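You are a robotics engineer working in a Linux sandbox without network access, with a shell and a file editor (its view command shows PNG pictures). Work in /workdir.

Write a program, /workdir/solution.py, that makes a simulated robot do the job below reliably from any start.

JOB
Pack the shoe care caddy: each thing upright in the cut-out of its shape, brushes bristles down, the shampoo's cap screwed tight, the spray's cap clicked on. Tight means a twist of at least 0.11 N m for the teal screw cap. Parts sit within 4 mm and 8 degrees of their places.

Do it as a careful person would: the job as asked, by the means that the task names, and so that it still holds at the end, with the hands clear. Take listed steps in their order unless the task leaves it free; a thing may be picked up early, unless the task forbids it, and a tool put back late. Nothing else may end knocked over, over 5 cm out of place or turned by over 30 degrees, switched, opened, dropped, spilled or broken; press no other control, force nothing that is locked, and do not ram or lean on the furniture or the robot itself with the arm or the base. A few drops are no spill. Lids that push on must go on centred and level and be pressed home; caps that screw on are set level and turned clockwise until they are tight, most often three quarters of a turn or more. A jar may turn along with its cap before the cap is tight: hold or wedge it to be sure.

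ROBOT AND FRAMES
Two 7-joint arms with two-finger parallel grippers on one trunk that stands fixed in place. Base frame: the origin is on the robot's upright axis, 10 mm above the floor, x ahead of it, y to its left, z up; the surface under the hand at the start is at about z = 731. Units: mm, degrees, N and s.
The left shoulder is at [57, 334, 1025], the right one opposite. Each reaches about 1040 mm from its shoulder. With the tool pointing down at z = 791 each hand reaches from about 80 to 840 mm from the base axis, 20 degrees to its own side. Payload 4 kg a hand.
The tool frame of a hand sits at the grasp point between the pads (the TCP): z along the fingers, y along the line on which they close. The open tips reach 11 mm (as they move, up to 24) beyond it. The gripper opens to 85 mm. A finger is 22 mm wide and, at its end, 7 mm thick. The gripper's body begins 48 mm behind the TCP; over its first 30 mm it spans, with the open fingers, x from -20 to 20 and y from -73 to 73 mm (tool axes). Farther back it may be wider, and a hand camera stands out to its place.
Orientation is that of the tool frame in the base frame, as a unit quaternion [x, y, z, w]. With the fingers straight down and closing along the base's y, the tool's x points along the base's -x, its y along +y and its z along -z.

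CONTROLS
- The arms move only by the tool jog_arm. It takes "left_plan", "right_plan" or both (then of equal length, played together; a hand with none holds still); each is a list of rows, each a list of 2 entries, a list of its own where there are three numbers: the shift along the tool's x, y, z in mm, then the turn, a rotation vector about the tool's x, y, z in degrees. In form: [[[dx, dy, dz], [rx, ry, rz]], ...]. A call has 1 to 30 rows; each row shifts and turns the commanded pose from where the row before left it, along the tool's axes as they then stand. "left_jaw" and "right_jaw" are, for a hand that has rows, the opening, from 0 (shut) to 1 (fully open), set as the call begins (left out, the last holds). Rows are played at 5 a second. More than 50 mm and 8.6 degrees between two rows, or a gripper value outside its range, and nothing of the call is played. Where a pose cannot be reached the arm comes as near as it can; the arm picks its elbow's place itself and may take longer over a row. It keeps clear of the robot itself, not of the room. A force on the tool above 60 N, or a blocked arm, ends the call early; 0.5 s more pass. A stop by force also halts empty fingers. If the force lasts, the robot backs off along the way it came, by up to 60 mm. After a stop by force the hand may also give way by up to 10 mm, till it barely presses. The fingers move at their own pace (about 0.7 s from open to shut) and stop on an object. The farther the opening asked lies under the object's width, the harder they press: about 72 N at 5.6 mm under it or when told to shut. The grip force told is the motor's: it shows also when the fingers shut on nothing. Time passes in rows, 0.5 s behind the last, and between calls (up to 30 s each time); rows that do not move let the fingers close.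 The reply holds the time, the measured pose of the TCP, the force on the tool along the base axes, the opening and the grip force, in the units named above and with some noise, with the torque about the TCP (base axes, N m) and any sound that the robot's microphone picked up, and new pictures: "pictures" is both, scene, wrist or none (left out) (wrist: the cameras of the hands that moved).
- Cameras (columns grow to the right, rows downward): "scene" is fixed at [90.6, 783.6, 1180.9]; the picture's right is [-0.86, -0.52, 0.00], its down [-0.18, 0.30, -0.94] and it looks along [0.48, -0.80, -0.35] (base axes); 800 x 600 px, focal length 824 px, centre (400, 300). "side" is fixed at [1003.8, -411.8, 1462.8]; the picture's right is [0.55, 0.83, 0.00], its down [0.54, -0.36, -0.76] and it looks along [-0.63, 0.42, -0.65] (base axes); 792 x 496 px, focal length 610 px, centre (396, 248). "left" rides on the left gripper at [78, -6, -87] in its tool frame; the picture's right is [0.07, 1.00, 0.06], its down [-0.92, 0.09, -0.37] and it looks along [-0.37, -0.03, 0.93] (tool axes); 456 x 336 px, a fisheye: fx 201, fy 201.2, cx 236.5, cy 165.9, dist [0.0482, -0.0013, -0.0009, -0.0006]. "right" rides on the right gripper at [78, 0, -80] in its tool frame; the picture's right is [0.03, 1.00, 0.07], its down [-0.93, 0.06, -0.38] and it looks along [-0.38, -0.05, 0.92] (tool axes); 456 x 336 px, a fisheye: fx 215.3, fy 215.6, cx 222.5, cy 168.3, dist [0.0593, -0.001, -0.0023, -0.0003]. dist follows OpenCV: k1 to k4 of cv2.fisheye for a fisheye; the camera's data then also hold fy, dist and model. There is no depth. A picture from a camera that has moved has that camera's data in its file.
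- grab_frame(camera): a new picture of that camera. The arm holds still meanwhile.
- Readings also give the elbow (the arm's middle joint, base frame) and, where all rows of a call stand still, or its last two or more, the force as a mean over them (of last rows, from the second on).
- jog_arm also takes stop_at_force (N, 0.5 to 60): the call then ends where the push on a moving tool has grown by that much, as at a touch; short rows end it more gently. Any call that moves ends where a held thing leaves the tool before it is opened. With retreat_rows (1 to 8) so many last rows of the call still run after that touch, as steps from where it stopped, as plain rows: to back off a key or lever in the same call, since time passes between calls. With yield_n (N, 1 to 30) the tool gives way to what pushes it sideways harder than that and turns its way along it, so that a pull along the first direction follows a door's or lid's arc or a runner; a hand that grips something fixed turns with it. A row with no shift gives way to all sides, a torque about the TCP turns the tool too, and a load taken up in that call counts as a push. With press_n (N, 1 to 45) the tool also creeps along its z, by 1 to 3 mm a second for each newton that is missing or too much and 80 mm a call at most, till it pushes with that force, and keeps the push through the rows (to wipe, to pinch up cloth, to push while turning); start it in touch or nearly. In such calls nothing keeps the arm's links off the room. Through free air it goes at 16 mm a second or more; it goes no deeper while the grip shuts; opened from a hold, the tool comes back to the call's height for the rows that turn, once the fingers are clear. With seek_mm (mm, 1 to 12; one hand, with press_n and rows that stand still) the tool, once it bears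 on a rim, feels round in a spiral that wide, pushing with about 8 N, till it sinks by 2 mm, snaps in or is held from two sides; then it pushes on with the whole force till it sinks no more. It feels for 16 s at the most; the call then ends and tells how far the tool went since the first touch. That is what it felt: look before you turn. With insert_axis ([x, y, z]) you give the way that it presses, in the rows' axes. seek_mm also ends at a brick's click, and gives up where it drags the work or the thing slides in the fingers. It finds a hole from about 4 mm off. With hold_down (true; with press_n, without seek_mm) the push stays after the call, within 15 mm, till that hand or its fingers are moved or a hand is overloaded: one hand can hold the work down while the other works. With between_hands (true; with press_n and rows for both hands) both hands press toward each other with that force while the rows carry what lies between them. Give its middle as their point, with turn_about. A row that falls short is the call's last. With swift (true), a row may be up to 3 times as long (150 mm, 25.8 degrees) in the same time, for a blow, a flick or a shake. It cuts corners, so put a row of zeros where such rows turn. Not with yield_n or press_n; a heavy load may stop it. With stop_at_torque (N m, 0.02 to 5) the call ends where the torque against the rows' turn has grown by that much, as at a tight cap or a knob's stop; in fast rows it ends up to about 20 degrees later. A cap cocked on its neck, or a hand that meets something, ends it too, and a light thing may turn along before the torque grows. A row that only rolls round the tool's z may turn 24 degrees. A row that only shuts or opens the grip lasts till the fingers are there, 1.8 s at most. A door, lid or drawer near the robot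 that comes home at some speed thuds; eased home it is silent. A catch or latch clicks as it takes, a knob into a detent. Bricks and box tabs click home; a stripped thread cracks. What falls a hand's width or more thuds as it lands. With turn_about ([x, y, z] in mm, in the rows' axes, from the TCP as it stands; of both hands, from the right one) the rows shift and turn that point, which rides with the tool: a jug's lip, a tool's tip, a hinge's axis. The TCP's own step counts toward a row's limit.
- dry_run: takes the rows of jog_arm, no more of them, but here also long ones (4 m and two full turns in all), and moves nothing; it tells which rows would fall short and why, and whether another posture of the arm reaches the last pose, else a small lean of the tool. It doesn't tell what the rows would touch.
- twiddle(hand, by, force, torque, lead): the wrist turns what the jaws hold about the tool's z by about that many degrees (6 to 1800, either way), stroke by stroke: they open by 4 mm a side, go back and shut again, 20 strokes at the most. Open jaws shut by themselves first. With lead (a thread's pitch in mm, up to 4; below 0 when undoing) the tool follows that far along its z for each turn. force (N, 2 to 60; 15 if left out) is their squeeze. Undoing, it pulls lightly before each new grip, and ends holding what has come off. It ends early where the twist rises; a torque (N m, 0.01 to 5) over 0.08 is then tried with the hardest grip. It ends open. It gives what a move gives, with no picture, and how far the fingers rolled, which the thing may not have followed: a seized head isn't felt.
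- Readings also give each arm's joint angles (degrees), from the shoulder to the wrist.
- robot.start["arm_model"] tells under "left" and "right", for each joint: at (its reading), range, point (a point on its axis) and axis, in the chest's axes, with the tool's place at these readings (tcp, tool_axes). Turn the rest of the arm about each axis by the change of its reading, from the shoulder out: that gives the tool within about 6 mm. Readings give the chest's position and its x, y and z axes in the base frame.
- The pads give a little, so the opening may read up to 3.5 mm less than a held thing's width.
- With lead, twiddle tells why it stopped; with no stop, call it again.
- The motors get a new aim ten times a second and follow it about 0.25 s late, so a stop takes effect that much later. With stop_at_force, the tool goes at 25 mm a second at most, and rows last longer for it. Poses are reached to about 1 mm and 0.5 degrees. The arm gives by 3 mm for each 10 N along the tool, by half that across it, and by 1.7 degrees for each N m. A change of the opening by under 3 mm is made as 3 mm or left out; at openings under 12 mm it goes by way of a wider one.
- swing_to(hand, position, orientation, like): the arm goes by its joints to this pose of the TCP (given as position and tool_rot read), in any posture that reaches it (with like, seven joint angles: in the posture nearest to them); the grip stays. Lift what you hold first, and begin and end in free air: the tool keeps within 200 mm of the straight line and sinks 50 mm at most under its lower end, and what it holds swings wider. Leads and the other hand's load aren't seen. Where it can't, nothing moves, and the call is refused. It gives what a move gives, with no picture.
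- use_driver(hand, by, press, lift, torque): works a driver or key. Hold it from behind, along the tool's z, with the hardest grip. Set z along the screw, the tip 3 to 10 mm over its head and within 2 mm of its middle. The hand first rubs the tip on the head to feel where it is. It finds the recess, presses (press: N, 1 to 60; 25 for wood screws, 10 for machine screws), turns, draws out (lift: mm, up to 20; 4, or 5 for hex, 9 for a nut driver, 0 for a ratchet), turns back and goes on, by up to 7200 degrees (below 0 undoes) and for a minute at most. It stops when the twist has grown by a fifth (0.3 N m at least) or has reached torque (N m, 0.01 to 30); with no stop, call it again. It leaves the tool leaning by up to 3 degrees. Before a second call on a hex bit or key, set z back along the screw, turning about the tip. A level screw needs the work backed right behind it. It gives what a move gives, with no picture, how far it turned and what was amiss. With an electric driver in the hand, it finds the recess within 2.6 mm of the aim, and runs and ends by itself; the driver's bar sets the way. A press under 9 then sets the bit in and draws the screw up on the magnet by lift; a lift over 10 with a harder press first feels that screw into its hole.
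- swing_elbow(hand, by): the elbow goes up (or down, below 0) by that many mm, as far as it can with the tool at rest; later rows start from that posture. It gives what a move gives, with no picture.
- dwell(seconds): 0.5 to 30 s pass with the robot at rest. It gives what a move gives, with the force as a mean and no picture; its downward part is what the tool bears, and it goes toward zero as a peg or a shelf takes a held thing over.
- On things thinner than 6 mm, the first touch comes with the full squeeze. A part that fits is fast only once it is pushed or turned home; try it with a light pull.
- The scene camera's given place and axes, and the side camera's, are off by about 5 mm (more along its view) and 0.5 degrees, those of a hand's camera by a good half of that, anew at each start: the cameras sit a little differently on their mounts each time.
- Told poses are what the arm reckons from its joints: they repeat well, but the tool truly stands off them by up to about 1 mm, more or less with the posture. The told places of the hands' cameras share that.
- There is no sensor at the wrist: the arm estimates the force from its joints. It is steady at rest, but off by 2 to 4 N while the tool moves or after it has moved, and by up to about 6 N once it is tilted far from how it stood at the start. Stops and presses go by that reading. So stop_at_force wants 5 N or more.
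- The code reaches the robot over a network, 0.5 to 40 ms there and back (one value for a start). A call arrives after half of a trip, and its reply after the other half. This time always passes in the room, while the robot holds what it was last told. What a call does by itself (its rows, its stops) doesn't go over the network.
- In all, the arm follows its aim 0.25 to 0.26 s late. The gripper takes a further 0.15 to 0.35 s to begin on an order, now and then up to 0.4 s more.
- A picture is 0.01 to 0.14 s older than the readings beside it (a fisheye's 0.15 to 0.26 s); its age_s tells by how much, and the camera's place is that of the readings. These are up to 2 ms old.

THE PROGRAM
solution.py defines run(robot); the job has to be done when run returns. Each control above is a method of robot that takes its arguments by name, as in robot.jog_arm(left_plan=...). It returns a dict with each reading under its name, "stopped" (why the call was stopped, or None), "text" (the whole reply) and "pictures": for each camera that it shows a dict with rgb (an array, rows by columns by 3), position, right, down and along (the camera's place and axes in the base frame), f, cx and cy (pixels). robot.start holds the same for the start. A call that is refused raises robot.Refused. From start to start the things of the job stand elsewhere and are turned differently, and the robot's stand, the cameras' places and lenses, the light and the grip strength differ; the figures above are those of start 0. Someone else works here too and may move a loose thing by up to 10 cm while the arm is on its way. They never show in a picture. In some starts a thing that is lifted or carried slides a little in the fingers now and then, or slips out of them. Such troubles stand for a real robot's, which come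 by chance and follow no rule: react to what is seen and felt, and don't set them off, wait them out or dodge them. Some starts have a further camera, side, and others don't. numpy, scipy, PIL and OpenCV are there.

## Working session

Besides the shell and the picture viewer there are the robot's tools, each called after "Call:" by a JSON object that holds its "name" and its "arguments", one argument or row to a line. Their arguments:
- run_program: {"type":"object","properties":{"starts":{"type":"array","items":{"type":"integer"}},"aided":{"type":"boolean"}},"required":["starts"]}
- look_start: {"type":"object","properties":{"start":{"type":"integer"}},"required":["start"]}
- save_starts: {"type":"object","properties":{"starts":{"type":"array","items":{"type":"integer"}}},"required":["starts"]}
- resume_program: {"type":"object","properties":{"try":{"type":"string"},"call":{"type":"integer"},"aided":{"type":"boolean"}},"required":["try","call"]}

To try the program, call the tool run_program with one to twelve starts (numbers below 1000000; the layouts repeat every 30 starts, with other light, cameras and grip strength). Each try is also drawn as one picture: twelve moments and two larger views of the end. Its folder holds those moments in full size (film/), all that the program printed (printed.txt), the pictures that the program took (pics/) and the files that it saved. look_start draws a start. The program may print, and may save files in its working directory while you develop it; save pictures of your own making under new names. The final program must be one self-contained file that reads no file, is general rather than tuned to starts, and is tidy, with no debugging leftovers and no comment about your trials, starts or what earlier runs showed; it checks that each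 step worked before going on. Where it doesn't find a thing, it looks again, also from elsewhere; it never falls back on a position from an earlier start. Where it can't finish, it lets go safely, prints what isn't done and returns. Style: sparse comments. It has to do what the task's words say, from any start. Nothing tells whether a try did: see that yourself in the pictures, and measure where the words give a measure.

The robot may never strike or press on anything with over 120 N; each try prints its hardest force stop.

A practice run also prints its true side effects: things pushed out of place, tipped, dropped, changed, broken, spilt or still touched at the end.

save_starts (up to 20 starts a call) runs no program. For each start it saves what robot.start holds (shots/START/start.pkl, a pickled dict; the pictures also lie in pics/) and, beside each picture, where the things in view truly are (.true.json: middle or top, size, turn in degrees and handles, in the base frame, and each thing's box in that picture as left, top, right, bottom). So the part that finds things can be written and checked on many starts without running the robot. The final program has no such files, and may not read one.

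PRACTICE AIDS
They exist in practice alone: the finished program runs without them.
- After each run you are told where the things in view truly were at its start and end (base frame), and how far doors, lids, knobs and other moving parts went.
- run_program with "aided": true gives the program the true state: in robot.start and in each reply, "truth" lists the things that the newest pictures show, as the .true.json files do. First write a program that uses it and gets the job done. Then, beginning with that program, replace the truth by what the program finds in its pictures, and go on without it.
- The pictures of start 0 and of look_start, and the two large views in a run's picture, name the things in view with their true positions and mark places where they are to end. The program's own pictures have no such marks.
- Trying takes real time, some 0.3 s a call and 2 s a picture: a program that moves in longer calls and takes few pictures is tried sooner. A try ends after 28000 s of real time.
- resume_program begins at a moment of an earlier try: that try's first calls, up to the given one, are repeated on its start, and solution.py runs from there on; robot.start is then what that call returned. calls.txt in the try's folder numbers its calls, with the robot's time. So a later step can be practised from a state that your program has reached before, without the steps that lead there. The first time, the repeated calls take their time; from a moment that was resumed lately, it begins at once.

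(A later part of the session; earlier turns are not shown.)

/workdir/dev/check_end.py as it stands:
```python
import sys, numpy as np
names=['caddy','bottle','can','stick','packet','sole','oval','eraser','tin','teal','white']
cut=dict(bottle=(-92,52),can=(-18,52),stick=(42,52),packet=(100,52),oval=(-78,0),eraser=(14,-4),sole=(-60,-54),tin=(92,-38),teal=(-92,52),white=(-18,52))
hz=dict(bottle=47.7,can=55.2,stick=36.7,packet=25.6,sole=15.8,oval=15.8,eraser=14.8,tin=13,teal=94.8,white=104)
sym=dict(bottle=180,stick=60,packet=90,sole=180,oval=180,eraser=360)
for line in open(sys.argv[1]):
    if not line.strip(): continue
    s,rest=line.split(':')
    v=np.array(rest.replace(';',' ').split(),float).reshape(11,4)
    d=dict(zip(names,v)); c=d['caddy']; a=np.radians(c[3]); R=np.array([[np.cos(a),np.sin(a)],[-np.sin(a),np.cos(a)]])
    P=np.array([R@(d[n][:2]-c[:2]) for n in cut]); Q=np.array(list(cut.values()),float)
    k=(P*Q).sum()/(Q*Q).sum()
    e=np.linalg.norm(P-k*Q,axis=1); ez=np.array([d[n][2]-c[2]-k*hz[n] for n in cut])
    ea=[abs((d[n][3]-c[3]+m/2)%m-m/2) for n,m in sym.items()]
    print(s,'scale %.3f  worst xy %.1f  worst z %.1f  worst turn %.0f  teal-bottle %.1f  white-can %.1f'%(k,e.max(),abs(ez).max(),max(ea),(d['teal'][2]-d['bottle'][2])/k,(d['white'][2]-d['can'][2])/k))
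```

Call:
{"name": "run_program", "arguments": {
  "starts": [2059,2030,2031,2032,2033,2034,2035,2036,2037,2038,2039]
}}

```text
start 2059: the program ran to its end; ended at 1124 s after 557 calls; force stops 0; side effects: none; picture: runs/028_start2059/film.png
truly, at the start (base frame, mm): shoe care caddy middle [581.0, -146.0, 728.0], turned 22.0 degrees; shoe shampoo bottle middle [370.0, 102.0, 763.0], turned 147.0 degrees; rain guard spray can middle [455.0, -496.0, 759.0], turned -103.0 degrees; whitener stick middle [704.0, 143.0, 715.0], turned 79.0 degrees; red lace packet middle [468.0, -416.0, 741.0], turned -59.0 degrees; long sole brush middle [632.0, -393.0, 732.0], turned -96.0 degrees; oval soft brush middle [502.0, 224.0, 732.0], turned -14.0 degrees; yellow suede eraser middle [405.0, -413.0, 731.0], turned -179.0 degrees; leather wax tin middle [324.0, -37.0, 725.0], turned 1.0 degrees; teal screw cap middle [374.0, -111.0, 723.0], turned -169.0 degrees; white spray cap middle [685.0, -281.0, 724.0], turned -115.0 degrees; care kit work board middle [501.0, -109.0, 709.0], turned -87.0 degrees; white left trainer tongue middle [846.0, -149.0, 845.0], turned to 45.8 degrees (shut 0.0, open 150.0)
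truly, at the end (base frame, mm): shoe care caddy middle [580.0, -146.0, 728.0], turned 22.0 degrees; shoe shampoo bottle middle [479.0, -133.0, 774.0], turned -161.0 degrees; rain guard spray can middle [545.0, -105.0, 782.0], turned -111.0 degrees; whitener stick middle [600.0, -83.0, 764.0], turned -158.0 degrees; red lace packet middle [651.0, -63.0, 753.0], turned 22.0 degrees; long sole brush middle [546.0, -216.0, 743.0], turned 22.0 degrees; oval soft brush middle [510.0, -174.0, 743.0], turned 22.0 degrees; yellow suede eraser middle [595.0, -144.0, 742.0], turned 22.0 degrees; leather wax tin middle [678.0, -146.0, 741.0], turned 145.0 degrees; teal screw cap middle [479.0, -133.0, 820.0], turned -173.0 degrees; white spray cap middle [545.0, -105.0, 829.0], turned -116.0 degrees; red brush pot middle [578.0, 447.0, 745.0], turned 115.0 degrees; dish soap flip lid middle [702.0, 380.0, 963.0], turned to 88.0 degrees (shut 0.0, open 150.0); green brush pot middle [606.0, 333.0, 745.0], turned 76.0 degrees; dish soap bottle middle [722.0, 371.0, 823.0], turned 156.0 degrees; clear water sprayer middle [834.0, 455.0, 816.0], turned 143.0 degrees
truly, parts that move: white left trainer tongue turns from 0 (shut) to 150 (open) degrees: 45.8 at the start, 45.8 to 45.8 on the way, 45.8 at the end; dish soap flip lid turns from 0 (shut) to 150 (open) degrees: 88 at the start, 88 to 88 on the way, 88 at the end; water sprayer trigger turns from 0 (shut) to 24 (open) degrees: -0 at the start, -0 to -0 on the way, -0 at the end
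The caddy is packed and both caps are on.

start 2030: the program ran to its end; ended at 886 s after 433 calls; force stops 0; side effects: none; picture: runs/028_start2030/film.png
truly, at the start (base frame, mm): shoe care caddy middle [607.0, -27.0, 810.0], turned -100.0 degrees; shoe shampoo bottle middle [617.0, 185.0, 849.0], turned 22.0 degrees; rain guard spray can middle [487.0, -351.0, 857.0], turned 67.0 degrees; whitener stick middle [605.0, 328.0, 837.0], turned 20.0 degrees; red lace packet middle [531.0, -296.0, 826.0], turned 136.0 degrees; long sole brush middle [740.0, -374.0, 815.0], turned -158.0 degrees; oval soft brush middle [724.0, 354.0, 815.0], turned 161.0 degrees; yellow suede eraser middle [420.0, -445.0, 814.0], turned -118.0 degrees; leather wax tin middle [448.0, 51.0, 812.0], turned 101.0 degrees; teal screw cap middle [538.0, 207.0, 805.0], turned -93.0 degrees; white spray cap middle [506.0, -452.0, 811.0], turned -60.0 degrees; green brush pot middle [665.0, 463.0, 832.0], turned 104.0 degrees; care kit work board middle [566.0, -49.0, 789.0], turned -87.0 degrees; dish soap flip lid middle [803.0, 471.0, 1073.0], turned to 88.0 degrees (shut 0.0, open 150.0); dish soap bottle middle [827.0, 478.0, 916.0], turned -163.0 degrees
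truly, at the end (base frame, mm): shoe care caddy middle [607.0, -27.0, 810.0], turned -100.0 degrees; shoe shampoo bottle middle [679.0, 61.0, 862.0], turned 78.0 degrees; rain guard spray can middle [666.0, -17.0, 870.0], turned 133.0 degrees; whitener stick middle [654.0, -81.0, 850.0], turned 21.0 degrees; red lace packet middle [645.0, -144.0, 838.0], turned 170.0 degrees; long sole brush middle [560.0, 46.0, 828.0], turned -99.0 degrees; oval soft brush middle [621.0, 55.0, 828.0], turned 80.0 degrees; yellow suede eraser middle [599.0, -42.0, 827.0], turned -100.0 degrees; leather wax tin middle [550.0, -119.0, 825.0], turned 107.0 degrees; teal screw cap middle [679.0, 61.0, 913.0], turned -75.0 degrees; white spray cap middle [666.0, -17.0, 923.0], turned -51.0 degrees; red brush pot middle [651.0, 580.0, 832.0], turned 75.0 degrees; green brush pot middle [665.0, 463.0, 832.0], turned 104.0 degrees; dish soap flip lid middle [803.0, 471.0, 1073.0], turned to 88.0 degrees (shut 0.0, open 150.0); dish soap bottle middle [827.0, 478.0, 916.0], turned -163.0 degrees
truly, parts that move: dish soap flip lid turns from 0 (shut) to 150 (open) degrees: 88 at the start, 88 to 88 on the way, 88 at the end; white left trainer tongue turns from 0 (shut) to 150 (open) degrees: 45.8 at the start, 45.8 to 45.8 on the way, 45.8 at the end
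The caddy is packed and both caps are on.

start 2031: the program ran to its end; ended at 880 s after 438 calls; force stops 0; side effects: none; picture: runs/028_start2031/film.png
truly, at the start (base frame, mm): shoe care caddy middle [697.0, -68.0, 767.0], turned 95.0 degrees; shoe shampoo bottle middle [442.0, -129.0, 804.0], turned 155.0 degrees; rain guard spray can middle [736.0, -332.0, 812.0], turned 6.0 degrees; whitener stick middle [726.0, 124.0, 793.0], turned -101.0 degrees; red lace packet middle [427.0, -290.0, 782.0], turned 132.0 degrees; long sole brush middle [683.0, -437.0, 771.0], turned -154.0 degrees; oval soft brush middle [549.0, 250.0, 771.0], turned -8.0 degrees; yellow suede eraser middle [507.0, -266.0, 770.0], turned 40.0 degrees; leather wax tin middle [407.0, -15.0, 768.0], turned -119.0 degrees; teal screw cap middle [695.0, 288.0, 762.0], turned -177.0 degrees; white spray cap middle [528.0, -525.0, 768.0], turned -177.0 degrees; care kit work board middle [590.0, -116.0, 746.0], turned -85.0 degrees; dish soap flip lid middle [840.0, 396.0, 1038.0], turned to 88.0 degrees (shut 0.0, open 150.0); green brush pot middle [742.0, 409.0, 784.0], turned 59.0 degrees; red brush pot middle [667.0, 493.0, 784.0], turned 95.0 degrees; dish soap bottle middle [862.0, 404.0, 878.0], turned -160.0 degrees
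truly, at the end (base frame, mm): shoe care caddy middle [697.0, -68.0, 767.0], turned 95.0 degrees; shoe shampoo bottle middle [652.0, -168.0, 817.0], turned 92.0 degrees; rain guard spray can middle [645.0, -92.0, 825.0], turned -5.0 degrees; whitener stick middle [640.0, -30.0, 805.0], turned -85.0 degrees; red lace packet middle [635.0, 31.0, 794.0], turned -175.0 degrees; long sole brush middle [759.0, -126.0, 784.0], turned -86.0 degrees; oval soft brush middle [705.0, -149.0, 784.0], turned -85.0 degrees; yellow suede eraser middle [701.0, -53.0, 783.0], turned 95.0 degrees; leather wax tin middle [728.0, 31.0, 781.0], turned -25.0 degrees; teal screw cap middle [652.0, -168.0, 866.0], turned 114.0 degrees; white spray cap middle [645.0, -92.0, 875.0], turned -172.0 degrees; red brush pot middle [667.0, 493.0, 784.0], turned 95.0 degrees; dish soap flip lid middle [840.0, 396.0, 1038.0], turned to 88.0 degrees (shut 0.0, open 150.0); green brush pot middle [742.0, 409.0, 784.0], turned 59.0 degrees
truly, parts that move: dish soap flip lid turns from 0 (shut) to 150 (open) degrees: 88 at the start, 88 to 88 on the way, 88 at the end; white left trainer tongue turns from 0 (shut) to 150 (open) degrees: 45.9 at the start, 45.9 to 45.9 on the way, 45.9 at the end
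The caddy is packed and both caps are on.

start 2032: the program ran to its end; ended at 937 s after 479 calls; force stops 0; side effects: none; picture: runs/028_start2032/film.png
truly, at the start (base frame, mm): shoe care caddy middle [652.0, -199.0, 688.0], turned -82.0 degrees; shoe shampoo bottle middle [649.0, 88.0, 721.0], turned -27.0 degrees; rain guard spray can middle [707.0, -402.0, 728.0], turned -113.0 degrees; whitener stick middle [655.0, -8.0, 711.0], turned 108.0 degrees; red lace packet middle [580.0, -554.0, 701.0], turned 62.0 degrees; long sole brush middle [603.0, -431.0, 691.0], turned -24.0 degrees; oval soft brush middle [746.0, 103.0, 691.0], turned -73.0 degrees; yellow suede eraser middle [462.0, -160.0, 690.0], turned -93.0 degrees; leather wax tin middle [465.0, -103.0, 689.0], turned 151.0 degrees; teal screw cap middle [779.0, -9.0, 683.0], turned -179.0 degrees; white spray cap middle [454.0, -326.0, 689.0], turned -97.0 degrees; care kit work board middle [611.0, -206.0, 669.0], turned -96.0 degrees; dish soap flip lid middle [894.0, 192.0, 913.0], turned to 88.0 degrees (shut 0.0, open 150.0); green brush pot middle [793.0, 217.0, 705.0], turned 84.0 degrees
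truly, at the end (base frame, mm): shoe care caddy middle [652.0, -198.0, 688.0], turned -83.0 degrees; shoe shampoo bottle middle [689.0, -108.0, 732.0], turned -86.0 degrees; rain guard spray can middle [698.0, -175.0, 739.0], turned -107.0 degrees; whitener stick middle [705.0, -231.0, 722.0], turned 98.0 degrees; red lace packet middle [710.0, -284.0, 712.0], turned 7.0 degrees; long sole brush middle [595.0, -149.0, 702.0], turned -83.0 degrees; oval soft brush middle [643.0, -126.0, 702.0], turned -84.0 degrees; yellow suede eraser middle [649.0, -211.0, 702.0], turned -83.0 degrees; leather wax tin middle [627.0, -286.0, 700.0], turned 128.0 degrees; teal screw cap middle [689.0, -108.0, 776.0], turned -175.0 degrees; white spray cap middle [698.0, -175.0, 784.0], turned -86.0 degrees
truly, parts that move: dish soap flip lid turns from 0 (shut) to 150 (open) degrees: 88 at the start, 88 to 88 on the way, 88 at the end; white left trainer tongue turns from 0 (shut) to 150 (open) degrees: 45.9 at the start, 45.9 to 45.9 on the way, 45.9 at the end
The caddy is packed and both caps are on.

start 2033: the program ran to its end; ended at 975 s after 484 calls; force stops 0; side effects: none; picture: runs/028_start2033/film.png
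truly, at the start (base frame, mm): shoe care caddy middle [676.0, -27.0, 725.0], turned -88.0 degrees; shoe shampoo bottle middle [683.0, 287.0, 760.0], turned 53.0 degrees; rain guard spray can middle [582.0, -265.0, 767.0], turned -35.0 degrees; whitener stick middle [782.0, 160.0, 749.0], turned -178.0 degrees; red lace packet middle [611.0, -442.0, 716.0], turned 150.0 degrees; long sole brush middle [528.0, -205.0, 729.0], turned -119.0 degrees; oval soft brush middle [557.0, 176.0, 729.0], turned 51.0 degrees; yellow suede eraser middle [549.0, -358.0, 728.0], turned -140.0 degrees; leather wax tin middle [633.0, 169.0, 726.0], turned -129.0 degrees; teal screw cap middle [689.0, 354.0, 720.0], turned 177.0 degrees; white spray cap middle [474.0, -147.0, 726.0], turned -123.0 degrees; care kit work board middle [633.0, -15.0, 705.0], turned -94.0 degrees
truly, at the end (base frame, mm): shoe care caddy middle [676.0, -27.0, 725.0], turned -88.0 degrees; shoe shampoo bottle middle [724.0, 64.0, 772.0], turned -91.0 degrees; rain guard spray can middle [726.0, -8.0, 779.0], turned -18.0 degrees; whitener stick middle [727.0, -66.0, 761.0], turned 152.0 degrees; red lace packet middle [730.0, -123.0, 750.0], turned -178.0 degrees; long sole brush middle [622.0, 31.0, 740.0], turned 92.0 degrees; oval soft brush middle [674.0, 49.0, 740.0], turned 92.0 degrees; yellow suede eraser middle [672.0, -41.0, 739.0], turned -88.0 degrees; leather wax tin middle [642.0, -117.0, 738.0], turned -128.0 degrees; teal screw cap middle [724.0, 64.0, 817.0], turned 131.0 degrees; white spray cap middle [726.0, -8.0, 826.0], turned -137.0 degrees; red brush pot middle [792.0, 539.0, 740.0], turned 86.0 degrees
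truly, parts that move: white left trainer tongue turns from 0 (shut) to 150 (open) degrees: 45.9 at the start, 45.9 to 45.9 on the way, 45.9 at the end; dish soap flip lid turns from 0 (shut) to 150 (open) degrees: 88 at the start, 88 to 88 on the way, 88 at the end
The caddy is packed and both caps are on.

start 2034: the program ran to its end; ended at 874 s after 435 calls; force stops 0; side effects: none; picture: runs/028_start2034/film.png
truly, at the start (base frame, mm): shoe care caddy middle [546.0, -5.0, 728.0], turned -83.0 degrees; shoe shampoo bottle middle [536.0, 320.0, 763.0], turned -112.0 degrees; rain guard spray can middle [406.0, -368.0, 770.0], turned -75.0 degrees; whitener stick middle [603.0, 352.0, 752.0], turned 102.0 degrees; red lace packet middle [464.0, -341.0, 741.0], turned -169.0 degrees; long sole brush middle [524.0, -236.0, 732.0], turned 14.0 degrees; oval soft brush middle [472.0, 182.0, 732.0], turned -103.0 degrees; yellow suede eraser middle [421.0, -127.0, 731.0], turned 117.0 degrees; leather wax tin middle [347.0, 116.0, 729.0], turned 12.0 degrees; teal screw cap middle [418.0, 285.0, 723.0], turned 137.0 degrees; white spray cap middle [551.0, -350.0, 729.0], turned -39.0 degrees; dish soap flip lid middle [735.0, 513.0, 950.0], turned to 88.0 degrees (shut 0.0, open 150.0); care kit work board middle [504.0, -7.0, 708.0], turned -83.0 degrees; green brush pot middle [605.0, 475.0, 741.0], turned 120.0 degrees; dish soap bottle middle [740.0, 534.0, 816.0], turned -102.0 degrees; red brush pot middle [559.0, 565.0, 741.0], turned 97.0 degrees
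truly, at the end (base frame, mm): shoe care caddy middle [546.0, -4.0, 728.0], turned -83.0 degrees; shoe shampoo bottle middle [585.0, 91.0, 774.0], turned -85.0 degrees; rain guard spray can middle [594.0, 19.0, 782.0], turned -112.0 degrees; whitener stick middle [602.0, -39.0, 764.0], turned 98.0 degrees; red lace packet middle [609.0, -95.0, 753.0], turned -83.0 degrees; long sole brush middle [487.0, 47.0, 743.0], turned -83.0 degrees; oval soft brush middle [537.0, 70.0, 743.0], turned -83.0 degrees; yellow suede eraser middle [544.0, -18.0, 742.0], turned -83.0 degrees; leather wax tin middle [521.0, -98.0, 741.0], turned -41.0 degrees; teal screw cap middle [585.0, 91.0, 820.0], turned 141.0 degrees; white spray cap middle [594.0, 19.0, 829.0], turned -32.0 degrees; red brush pot middle [559.0, 565.0, 741.0], turned 97.0 degrees; dish soap flip lid middle [735.0, 513.0, 950.0], turned to 88.0 degrees (shut 0.0, open 150.0); green brush pot middle [605.0, 475.0, 741.0], turned 120.0 degrees; dish soap bottle middle [740.0, 534.0, 816.0], turned -102.0 degrees
truly, parts that move: dish soap flip lid turns from 0 (shut) to 150 (open) degrees: 88 at the start, 88 to 88 on the way, 88 at the end; white left trainer tongue turns from 0 (shut) to 150 (open) degrees: 45.9 at the start, 45.9 to 45.9 on the way, 45.9 at the end
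The caddy is packed and both caps are on.

start 2035: the program ran to its end; ended at 840 s after 427 calls; force stops 0; side effects: none; picture: runs/028_start2035/film.png
truly, at the start (base frame, mm): shoe care caddy middle [616.0, -112.0, 709.0], turned 69.0 degrees; shoe shampoo bottle middle [534.0, 236.0, 744.0], turned -155.0 degrees; rain guard spray can middle [550.0, -455.0, 751.0], turned -95.0 degrees; whitener stick middle [679.0, 178.0, 733.0], turned -127.0 degrees; red lace packet middle [361.0, -420.0, 722.0], turned -132.0 degrees; long sole brush middle [375.0, -236.0, 713.0], turned -51.0 degrees; oval soft brush middle [472.0, 146.0, 713.0], turned -133.0 degrees; yellow suede eraser middle [362.0, -339.0, 712.0], turned 127.0 degrees; leather wax tin middle [601.0, 177.0, 710.0], turned -156.0 degrees; teal screw cap middle [593.0, 79.0, 704.0], turned 77.0 degrees; white spray cap middle [452.0, -465.0, 710.0], turned -75.0 degrees; dish soap flip lid middle [793.0, 354.0, 956.0], turned to 88.0 degrees (shut 0.0, open 150.0); green brush pot middle [651.0, 329.0, 723.0], turned 110.0 degrees; care kit work board middle [509.0, -107.0, 690.0], turned -95.0 degrees; dish soap bottle middle [813.0, 362.0, 810.0], turned -158.0 degrees; red brush pot middle [682.0, 436.0, 723.0], turned 85.0 degrees
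truly, at the end (base frame, mm): shoe care caddy middle [617.0, -112.0, 709.0], turned 69.0 degrees; shoe shampoo bottle middle [538.0, -177.0, 755.0], turned -114.0 degrees; rain guard spray can middle [564.0, -110.0, 762.0], turned -41.0 degrees; whitener stick middle [585.0, -57.0, 745.0], turned -111.0 degrees; red lace packet middle [604.0, -4.0, 734.0], turned -111.0 degrees; long sole brush middle [644.0, -184.0, 724.0], turned 69.0 degrees; oval soft brush middle [590.0, -182.0, 724.0], turned -111.0 degrees; yellow suede eraser middle [624.0, -101.0, 723.0], turned 69.0 degrees; leather wax tin middle [682.0, -42.0, 722.0], turned 63.0 degrees; teal screw cap middle [538.0, -177.0, 801.0], turned 68.0 degrees; white spray cap middle [564.0, -110.0, 809.0], turned -81.0 degrees; red brush pot middle [682.0, 436.0, 723.0], turned 85.0 degrees; green brush pot middle [651.0, 329.0, 723.0], turned 110.0 degrees; dish soap flip lid middle [793.0, 354.0, 956.0], turned to 88.0 degrees (shut 0.0, open 150.0); dish soap bottle middle [813.0, 362.0, 810.0], turned -158.0 degrees
truly, parts that move: dish soap flip lid turns from 0 (shut) to 150 (open) degrees: 88 at the start, 88 to 88 on the way, 88 at the end; white left trainer tongue turns from 0 (shut) to 150 (open) degrees: 45.9 at the start, 45.9 to 45.9 on the way, 45.9 at the end
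The caddy is packed and both caps are on.

start 2036: the program ran to its end; ended at 942 s after 449 calls; force stops 0; side effects: none; picture: runs/028_start2036/film.png
truly, at the start (base frame, mm): shoe care caddy middle [606.0, -1.0, 783.0], turned -80.0 degrees; shoe shampoo bottle middle [474.0, -16.0, 820.0], turned -85.0 degrees; rain guard spray can middle [605.0, -323.0, 828.0], turned 26.0 degrees; whitener stick middle [709.0, 174.0, 809.0], turned 17.0 degrees; red lace packet middle [582.0, -415.0, 797.0], turned 29.0 degrees; long sole brush middle [474.0, -383.0, 787.0], turned -57.0 degrees; oval soft brush middle [722.0, 363.0, 787.0], turned 57.0 degrees; yellow suede eraser middle [357.0, 105.0, 778.0], turned 164.0 degrees; leather wax tin middle [489.0, 332.0, 784.0], turned 114.0 degrees; teal screw cap middle [417.0, 214.0, 777.0], turned 145.0 degrees; white spray cap middle [397.0, -254.0, 784.0], turned -66.0 degrees; care kit work board middle [555.0, -10.0, 762.0], turned -91.0 degrees; green brush pot middle [695.0, 481.0, 799.0], turned 66.0 degrees; dish soap flip lid middle [808.0, 503.0, 1037.0], turned to 88.0 degrees (shut 0.0, open 150.0); red brush pot middle [634.0, 589.0, 799.0], turned 92.0 degrees; white left trainer tongue middle [929.0, -72.0, 907.0], turned to 45.9 degrees (shut 0.0, open 150.0)
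truly, at the end (base frame, mm): shoe care caddy middle [606.0, -2.0, 783.0], turned -80.0 degrees; shoe shampoo bottle middle [644.0, 103.0, 833.0], turned -83.0 degrees; rain guard spray can middle [657.0, 26.0, 841.0], turned 20.0 degrees; whitener stick middle [667.0, -35.0, 822.0], turned -20.0 degrees; red lace packet middle [677.0, -96.0, 810.0], turned 10.0 degrees; long sole brush middle [539.0, 51.0, 799.0], turned -80.0 degrees; oval soft brush middle [592.0, 80.0, 799.0], turned 100.0 degrees; yellow suede eraser middle [604.0, -17.0, 798.0], turned -81.0 degrees; leather wax tin middle [583.0, -103.0, 796.0], turned 108.0 degrees; teal screw cap middle [644.0, 103.0, 883.0], turned 137.0 degrees; white spray cap middle [657.0, 26.0, 892.0], turned -71.0 degrees; red brush pot middle [634.0, 589.0, 799.0], turned 92.0 degrees; green brush pot middle [695.0, 481.0, 799.0], turned 66.0 degrees; dish soap flip lid middle [808.0, 503.0, 1037.0], turned to 88.0 degrees (shut 0.0, open 150.0); dish soap bottle middle [830.0, 496.0, 886.0], turned 162.0 degrees
truly, parts that move: dish soap flip lid turns from 0 (shut) to 150 (open) degrees: 88 at the start, 88 to 88 on the way, 88 at the end; white left trainer tongue turns from 0 (shut) to 150 (open) degrees: 45.9 at the start, 45.9 to 45.9 on the way, 45.9 at the end
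The caddy is packed and both caps are on.

start 2037: the program ran to its end; ended at 853 s after 426 calls; force stops 0; side effects: none; picture: runs/028_start2037/film.png
truly, at the start (base frame, mm): shoe care caddy middle [553.0, -106.0, 789.0], turned -82.0 degrees; shoe shampoo bottle middle [454.0, 155.0, 827.0], turned 38.0 degrees; rain guard spray can middle [496.0, -419.0, 835.0], turned 9.0 degrees; whitener stick middle [550.0, 268.0, 815.0], turned 52.0 degrees; red lace packet middle [453.0, -358.0, 804.0], turned 29.0 degrees; long sole brush middle [378.0, -281.0, 793.0], turned -75.0 degrees; oval soft brush middle [419.0, 288.0, 793.0], turned 33.0 degrees; yellow suede eraser middle [397.0, -470.0, 792.0], turned -97.0 degrees; leather wax tin middle [362.0, 212.0, 790.0], turned -138.0 degrees; teal screw cap middle [408.0, -119.0, 784.0], turned 122.0 degrees; white spray cap middle [641.0, -398.0, 790.0], turned -102.0 degrees; care kit work board middle [493.0, -88.0, 768.0], turned -92.0 degrees; white left trainer tongue middle [866.0, -162.0, 912.0], turned to 45.9 degrees (shut 0.0, open 150.0); green brush pot middle [657.0, 403.0, 804.0], turned 97.0 degrees
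truly, at the end (base frame, mm): shoe care caddy middle [550.0, -106.0, 789.0], turned -83.0 degrees; shoe shampoo bottle middle [592.0, -3.0, 840.0], turned 94.0 degrees; rain guard spray can middle [602.0, -81.0, 848.0], turned 15.0 degrees; whitener stick middle [610.0, -144.0, 828.0], turned 37.0 degrees; red lace packet middle [617.0, -204.0, 816.0], turned 7.0 degrees; long sole brush middle [486.0, -50.0, 806.0], turned -83.0 degrees; oval soft brush middle [540.0, -24.0, 806.0], turned -83.0 degrees; yellow suede eraser middle [548.0, -122.0, 805.0], turned -83.0 degrees; leather wax tin middle [522.0, -207.0, 803.0], turned -116.0 degrees; teal screw cap middle [592.0, -3.0, 889.0], turned 111.0 degrees; white spray cap middle [602.0, -81.0, 899.0], turned -66.0 degrees; red brush pot middle [653.0, 515.0, 804.0], turned 88.0 degrees; green brush pot middle [657.0, 403.0, 804.0], turned 97.0 degrees; dish soap bottle middle [813.0, 412.0, 887.0], turned 174.0 degrees
truly, parts that move: white left trainer tongue turns from 0 (shut) to 150 (open) degrees: 45.9 at the start, 45.9 to 45.9 on the way, 45.9 at the end; dish soap flip lid turns from 0 (shut) to 150 (open) degrees: 88 at the start, 88 to 88 on the way, 88 at the end
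The caddy is packed and both caps are on.

start 2038: the program ran to its end; ended at 886 s after 428 calls; force stops 0; side effects: none; picture: runs/028_start2038/film.png
truly, at the start (base frame, mm): shoe care caddy middle [528.0, -15.0, 777.0], turned -88.0 degrees; shoe shampoo bottle middle [584.0, 232.0, 814.0], turned -73.0 degrees; rain guard spray can middle [509.0, -238.0, 822.0], turned 17.0 degrees; whitener stick middle [464.0, 234.0, 802.0], turned 100.0 degrees; red lace packet middle [308.0, -37.0, 791.0], turned -58.0 degrees; long sole brush middle [387.0, -212.0, 781.0], turned 110.0 degrees; oval soft brush middle [321.0, 243.0, 781.0], turned 126.0 degrees; yellow suede eraser middle [334.0, -356.0, 780.0], turned 158.0 degrees; leather wax tin middle [322.0, 75.0, 778.0], turned -149.0 degrees; teal screw cap middle [370.0, -27.0, 771.0], turned 72.0 degrees; white spray cap middle [554.0, -311.0, 778.0], turned -69.0 degrees; care kit work board middle [475.0, -10.0, 756.0], turned -87.0 degrees; white left trainer tongue middle [842.0, -54.0, 901.0], turned to 45.8 degrees (shut 0.0, open 150.0); yellow soap tub middle [794.0, 366.0, 795.0], turned 122.0 degrees; dish soap flip lid middle [728.0, 535.0, 1037.0], turned to 88.0 degrees (shut 0.0, open 150.0)
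truly, at the end (base frame, mm): shoe care caddy middle [528.0, -16.0, 777.0], turned -88.0 degrees; shoe shampoo bottle middle [578.0, 81.0, 826.0], turned -91.0 degrees; rain guard spray can middle [581.0, 4.0, 834.0], turned 19.0 degrees; whitener stick middle [584.0, -57.0, 815.0], turned 92.0 degrees; red lace packet middle [585.0, -117.0, 803.0], turned 2.0 degrees; long sole brush middle [469.0, 45.0, 793.0], turned -88.0 degrees; oval soft brush middle [525.0, 65.0, 793.0], turned 92.0 degrees; yellow suede eraser middle [525.0, -31.0, 792.0], turned -88.0 degrees; leather wax tin middle [492.0, -112.0, 790.0], turned 152.0 degrees; teal screw cap middle [578.0, 81.0, 875.0], turned 71.0 degrees; white spray cap middle [581.0, 4.0, 884.0], turned -67.0 degrees; red brush pot middle [549.0, 566.0, 791.0], turned 122.0 degrees; green brush pot middle [644.0, 500.0, 791.0], turned 116.0 degrees; dish soap bottle middle [750.0, 539.0, 883.0], turned -169.0 degrees
truly, parts that move: white left trainer tongue turns from 0 (shut) to 150 (open) degrees: 45.8 at the start, 45.8 to 45.8 on the way, 45.8 at the end; dish soap flip lid turns from 0 (shut) to 150 (open) degrees: 88 at the start, 88 to 88 on the way, 88 at the end
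The caddy is packed and both caps are on.

start 2039: the program ran to its end; ended at 1001 s after 508 calls; force stops 0; side effects: none; picture: runs/028_start2039/film.png
truly, at the start (base frame, mm): shoe care caddy middle [704.0, 35.0, 711.0], turned 89.0 degrees; shoe shampoo bottle middle [796.0, 242.0, 745.0], turned 84.0 degrees; rain guard spray can middle [649.0, -308.0, 752.0], turned 18.0 degrees; whitener stick middle [728.0, 229.0, 735.0], turned -64.0 degrees; red lace packet middle [676.0, -410.0, 702.0], turned 7.0 degrees; long sole brush middle [511.0, -283.0, 714.0], turned -119.0 degrees; oval soft brush middle [602.0, 233.0, 714.0], turned -56.0 degrees; yellow suede eraser middle [491.0, 234.0, 714.0], turned -22.0 degrees; leather wax tin middle [496.0, 116.0, 712.0], turned 96.0 degrees; teal screw cap middle [698.0, 369.0, 706.0], turned 43.0 degrees; white spray cap middle [516.0, -133.0, 712.0], turned -9.0 degrees; green brush pot middle [733.0, 452.0, 727.0], turned 125.0 degrees; dish soap flip lid middle [895.0, 438.0, 949.0], turned to 88.0 degrees (shut 0.0, open 150.0); care kit work board middle [637.0, 12.0, 691.0], turned -91.0 degrees; red brush pot middle [818.0, 562.0, 727.0], turned 66.0 degrees; dish soap bottle middle [911.0, 451.0, 808.0], turned -142.0 degrees
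truly, at the end (base frame, mm): shoe care caddy middle [704.0, 36.0, 711.0], turned 89.0 degrees; shoe shampoo bottle middle [652.0, -51.0, 757.0], turned 86.0 degrees; rain guard spray can middle [653.0, 19.0, 764.0], turned 46.0 degrees; whitener stick middle [655.0, 77.0, 746.0], turned -91.0 degrees; red lace packet middle [656.0, 133.0, 736.0], turned -91.0 degrees; long sole brush middle [754.0, -24.0, 726.0], turned 89.0 degrees; oval soft brush middle [702.0, -39.0, 726.0], turned -92.0 degrees; yellow suede eraser middle [708.0, 50.0, 725.0], turned 89.0 degrees; leather wax tin middle [742.0, 123.0, 723.0], turned 33.0 degrees; teal screw cap middle [652.0, -51.0, 802.0], turned 38.0 degrees; white spray cap middle [653.0, 19.0, 811.0], turned -11.0 degrees; green brush pot middle [733.0, 452.0, 727.0], turned 125.0 degrees
truly, parts that move: dish soap flip lid turns from 0 (shut) to 150 (open) degrees: 88 at the start, 88 to 88 on the way, 88 at the end; white left trainer tongue turns from 0 (shut) to 150 (open) degrees: 45.9 at the start, 45.9 to 45.9 on the way, 45.9 at the end
The caddy is packed and both caps are on.
```

```bash
cd /workdir && cat > /tmp/b27.txt <<'EOF'
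2020: 575 -77 733 -89; 624 13 780 -92; 625 -59 787 -128; 626 -116 769 -148; 627 -173 758 -89; 522 -19 749 91; 574 -1 749 -89; 571 -90 748 -89; 539 -166 746 -41; 624 13 826 -97; 625 -59 834 105
2021: 675 21 723 -71; 693 122 769 -74; 717 54 777 -81; 735 -1 759 109; 754 -55 748 109; 606 58 738 -71; 650 93 738 109; 676 6 737 -71; 668 -76 736 -106; 693 122 815 10; 717 54 824 -73
2022: 685 -153 792 -88; 736 -55 842 -91; 739 -133 850 -176; 740 -196 831 93; 742 -257 819 2; 626 -92 809 -88; 683 -71 809 -89; 680 -167 808 -88; 647 -251 806 179; 736 -55 892 -45; 739 -133 901 -40
2023: 573 -16 708 -87; 617 73 754 90; 621 3 761 -29; 624 -53 743 93; 627 -108 733 -87; 519 38 723 -87; 569 58 723 -87; 569 -29 723 -87; 542 -105 721 85; 617 73 798 163; 621 3 807 175
2024: 567 -74 770 -76; 597 31 819 101; 615 -43 827 87; 629 -104 808 44; 643 -162 796 104; 498 -28 786 -76; 548 5 786 -76; 567 -89 785 -76; 552 -176 783 31; 597 31 868 40; 615 -43 877 -19
2025: 639 -35 782 -74; 664 73 832 104; 686 -2 840 -79; 703 -62 821 -133; 722 -120 809 -74; 567 9 799 106; 616 43 799 107; 639 -50 798 -73; 628 -139 796 -137; 664 73 882 -62; 686 -2 891 -136
2026: 704 -35 718 -103; 772 40 764 74; 756 -29 771 35; 742 -85 753 -102; 730 -140 743 -14; 666 33 733 -103; 720 38 733 77; 696 -46 732 -103; 648 -113 730 -134; 772 40 809 110; 756 -29 818 82
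2027: 685 20 772 178; 779 -38 822 175; 702 -36 830 42; 640 -33 810 -61; 579 -30 799 -92; 750 74 789 -2; 765 17 789 178; 671 24 788 178; 591 63 786 -174; 779 -38 871 43; 702 -36 880 -110
2028: 557 -1 791 101; 522 -107 842 -81; 508 -30 850 23; 495 32 830 -138; 482 90 819 -169; 625 -53 808 -79; 573 -82 808 101; 558 14 807 101; 577 102 805 135; 522 -107 891 82; 508 -30 901 -129
2059: 580 -146 728 22; 479 -133 774 -161; 545 -105 782 -111; 600 -83 764 -158; 651 -63 753 22; 546 -216 743 22; 510 -174 743 22; 595 -144 742 22; 678 -146 741 145; 479 -133 820 -173; 545 -105 829 -116
2030: 607 -27 810 -100; 679 61 862 78; 666 -17 870 133; 654 -81 850 21; 645 -144 838 170; 560 46 828 -99; 621 55 828 80; 599 -42 827 -100; 550 -119 825 107; 679 61 913 -75; 666 -17 923 -51
2031: 697 -68 767 95; 652 -168 817 92; 645 -92 825 -5; 640 -30 805 -85; 635 31 794 -175; 759 -126 784 -86; 705 -149 784 -85; 701 -53 783 95; 728 31 781 -25; 652 -168 866 114; 645 -92 875 -172
2032: 652 -198 688 -83; 689 -108 732 -86; 698 -175 739 -107; 705 -231 722 98; 710 -284 712 7; 595 -149 702 -83; 643 -126 702 -84; 649 -211 702 -83; 627 -286 700 128; 689 -108 776 -175; 698 -175 784 -86
2033: 676 -27 725 -88; 724 64 772 -91; 726 -8 779 -18; 727 -66 761 152; 730 -123 750 -178; 622 31 740 92; 674 49 740 92; 672 -41 739 -88; 642 -117 738 -128; 724 64 817 131; 726 -8 826 -137
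2034: 546 -4 728 -83; 585 91 774 -85; 594 19 782 -112; 602 -39 764 98; 609 -95 753 -83; 487 47 743 -83; 537 70 743 -83; 544 -18 742 -83; 521 -98 741 -41; 585 91 820 141; 594 19 829 -32
2035: 617 -112 709 69; 538 -177 755 -114; 564 -110 762 -41; 585 -57 745 -111; 604 -4 734 -111; 644 -184 724 69; 590 -182 724 -111; 624 -101 723 69; 682 -42 722 63; 538 -177 801 68; 564 -110 809 -81
2036: 606 -2 783 -80; 644 103 833 -83; 657 26 841 20; 667 -35 822 -20; 677 -96 810 10; 539 51 799 -80; 592 80 799 100; 604 -17 798 -81; 583 -103 796 108; 644 103 883 137; 657 26 892 -71
2037: 550 -106 789 -83; 592 -3 840 94; 602 -81 848 15; 610 -144 828 37; 617 -204 816 7; 486 -50 806 -83; 540 -24 806 -83; 548 -122 805 -83; 522 -207 803 -116; 592 -3 889 111; 602 -81 899 -66
2038: 528 -16 777 -88; 578 81 826 -91; 581 4 834 19; 584 -57 815 92; 585 -117 803 2; 469 45 793 -88; 525 65 793 92; 525 -31 792 -88; 492 -112 790 152; 578 81 875 71; 581 4 884 -67
2039: 704 36 711 89; 652 -51 757 86; 653 19 764 46; 655 77 746 -91; 656 133 736 -91; 754 -24 726 89; 702 -39 726 -92; 708 50 725 89; 742 123 723 33; 652 -51 802 38; 653 19 811 -11
EOF
python dev/check_end.py /tmp/b27.txt; ls runs/027_start2025/pics | wc -l; ls runs/027_start2025/pics | head; cat runs/02[678]_*/printed.txt | sort | uniq -c; for d in runs/02[678]_*; do cmp -s $d/solution.py solution.py || echo differs $d; done
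```

```text
2020 scale 0.968  worst xy 1.0  worst z 1.2  worst turn 3  teal-bottle 47.5  white-can 48.5
2021 scale 0.972  worst xy 1.3  worst z 0.4  worst turn 3  teal-bottle 47.3  white-can 48.4
2022 scale 1.049  worst xy 1.6  worst z 0.5  worst turn 3  teal-bottle 47.7  white-can 48.6
2023 scale 0.943  worst xy 1.0  worst z 1.0  worst turn 3  teal-bottle 46.6  white-can 48.8
2024 scale 1.034  worst xy 1.4  worst z 0.5  worst turn 3  teal-bottle 47.4  white-can 48.4
2025 scale 1.048  worst xy 1.9  worst z 0.6  worst turn 2  teal-bottle 47.7  white-can 48.7
2026 scale 0.958  worst xy 1.7  worst z 0.5  worst turn 3  teal-bottle 47.0  white-can 49.1
2027 scale 1.043  worst xy 1.3  worst z 0.6  worst turn 3  teal-bottle 47.0  white-can 47.9
2028 scale 1.052  worst xy 2.2  worst z 1.1  worst turn 2  teal-bottle 46.6  white-can 48.5
2059 scale 0.971  worst xy 1.5  worst z 0.4  worst turn 3  teal-bottle 47.4  white-can 48.4
2030 scale 1.081  worst xy 1.7  worst z 1.0  worst turn 2  teal-bottle 47.2  white-can 49.1
2031 scale 1.039  worst xy 1.1  worst z 0.6  worst turn 3  teal-bottle 47.1  white-can 48.1
2032 scale 0.924  worst xy 1.0  worst z 0.6  worst turn 3  teal-bottle 47.6  white-can 48.7
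2033 scale 0.973  worst xy 1.6  worst z 0.6  worst turn 3  teal-bottle 46.2  white-can 48.3
2034 scale 0.973  worst xy 1.4  worst z 0.4  worst turn 2  teal-bottle 47.3  white-can 48.3
2035 scale 0.963  worst xy 1.4  worst z 0.7  worst turn 3  teal-bottle 47.8  white-can 48.8
2036 scale 1.052  worst xy 1.3  worst z 0.7  worst turn 3  teal-bottle 47.5  white-can 48.5
2037 scale 1.054  worst xy 0.9  worst z 0.8  worst turn 3  teal-bottle 46.5  white-can 48.4
2038 scale 1.034  worst xy 1.4  worst z 0.5  worst turn 3  teal-bottle 47.4  white-can 48.4
2039 scale 0.961  worst xy 1.7  worst z 0.5  worst turn 3  teal-bottle 46.8  white-can 48.9
398
000_left.json
000_left.png
000_right.json
000_right.png
000_scene.json
000_scene.png
000_side.json
000_side.png
006_right.json
006_right.png
     30 The caddy is packed and both caps are on.
```

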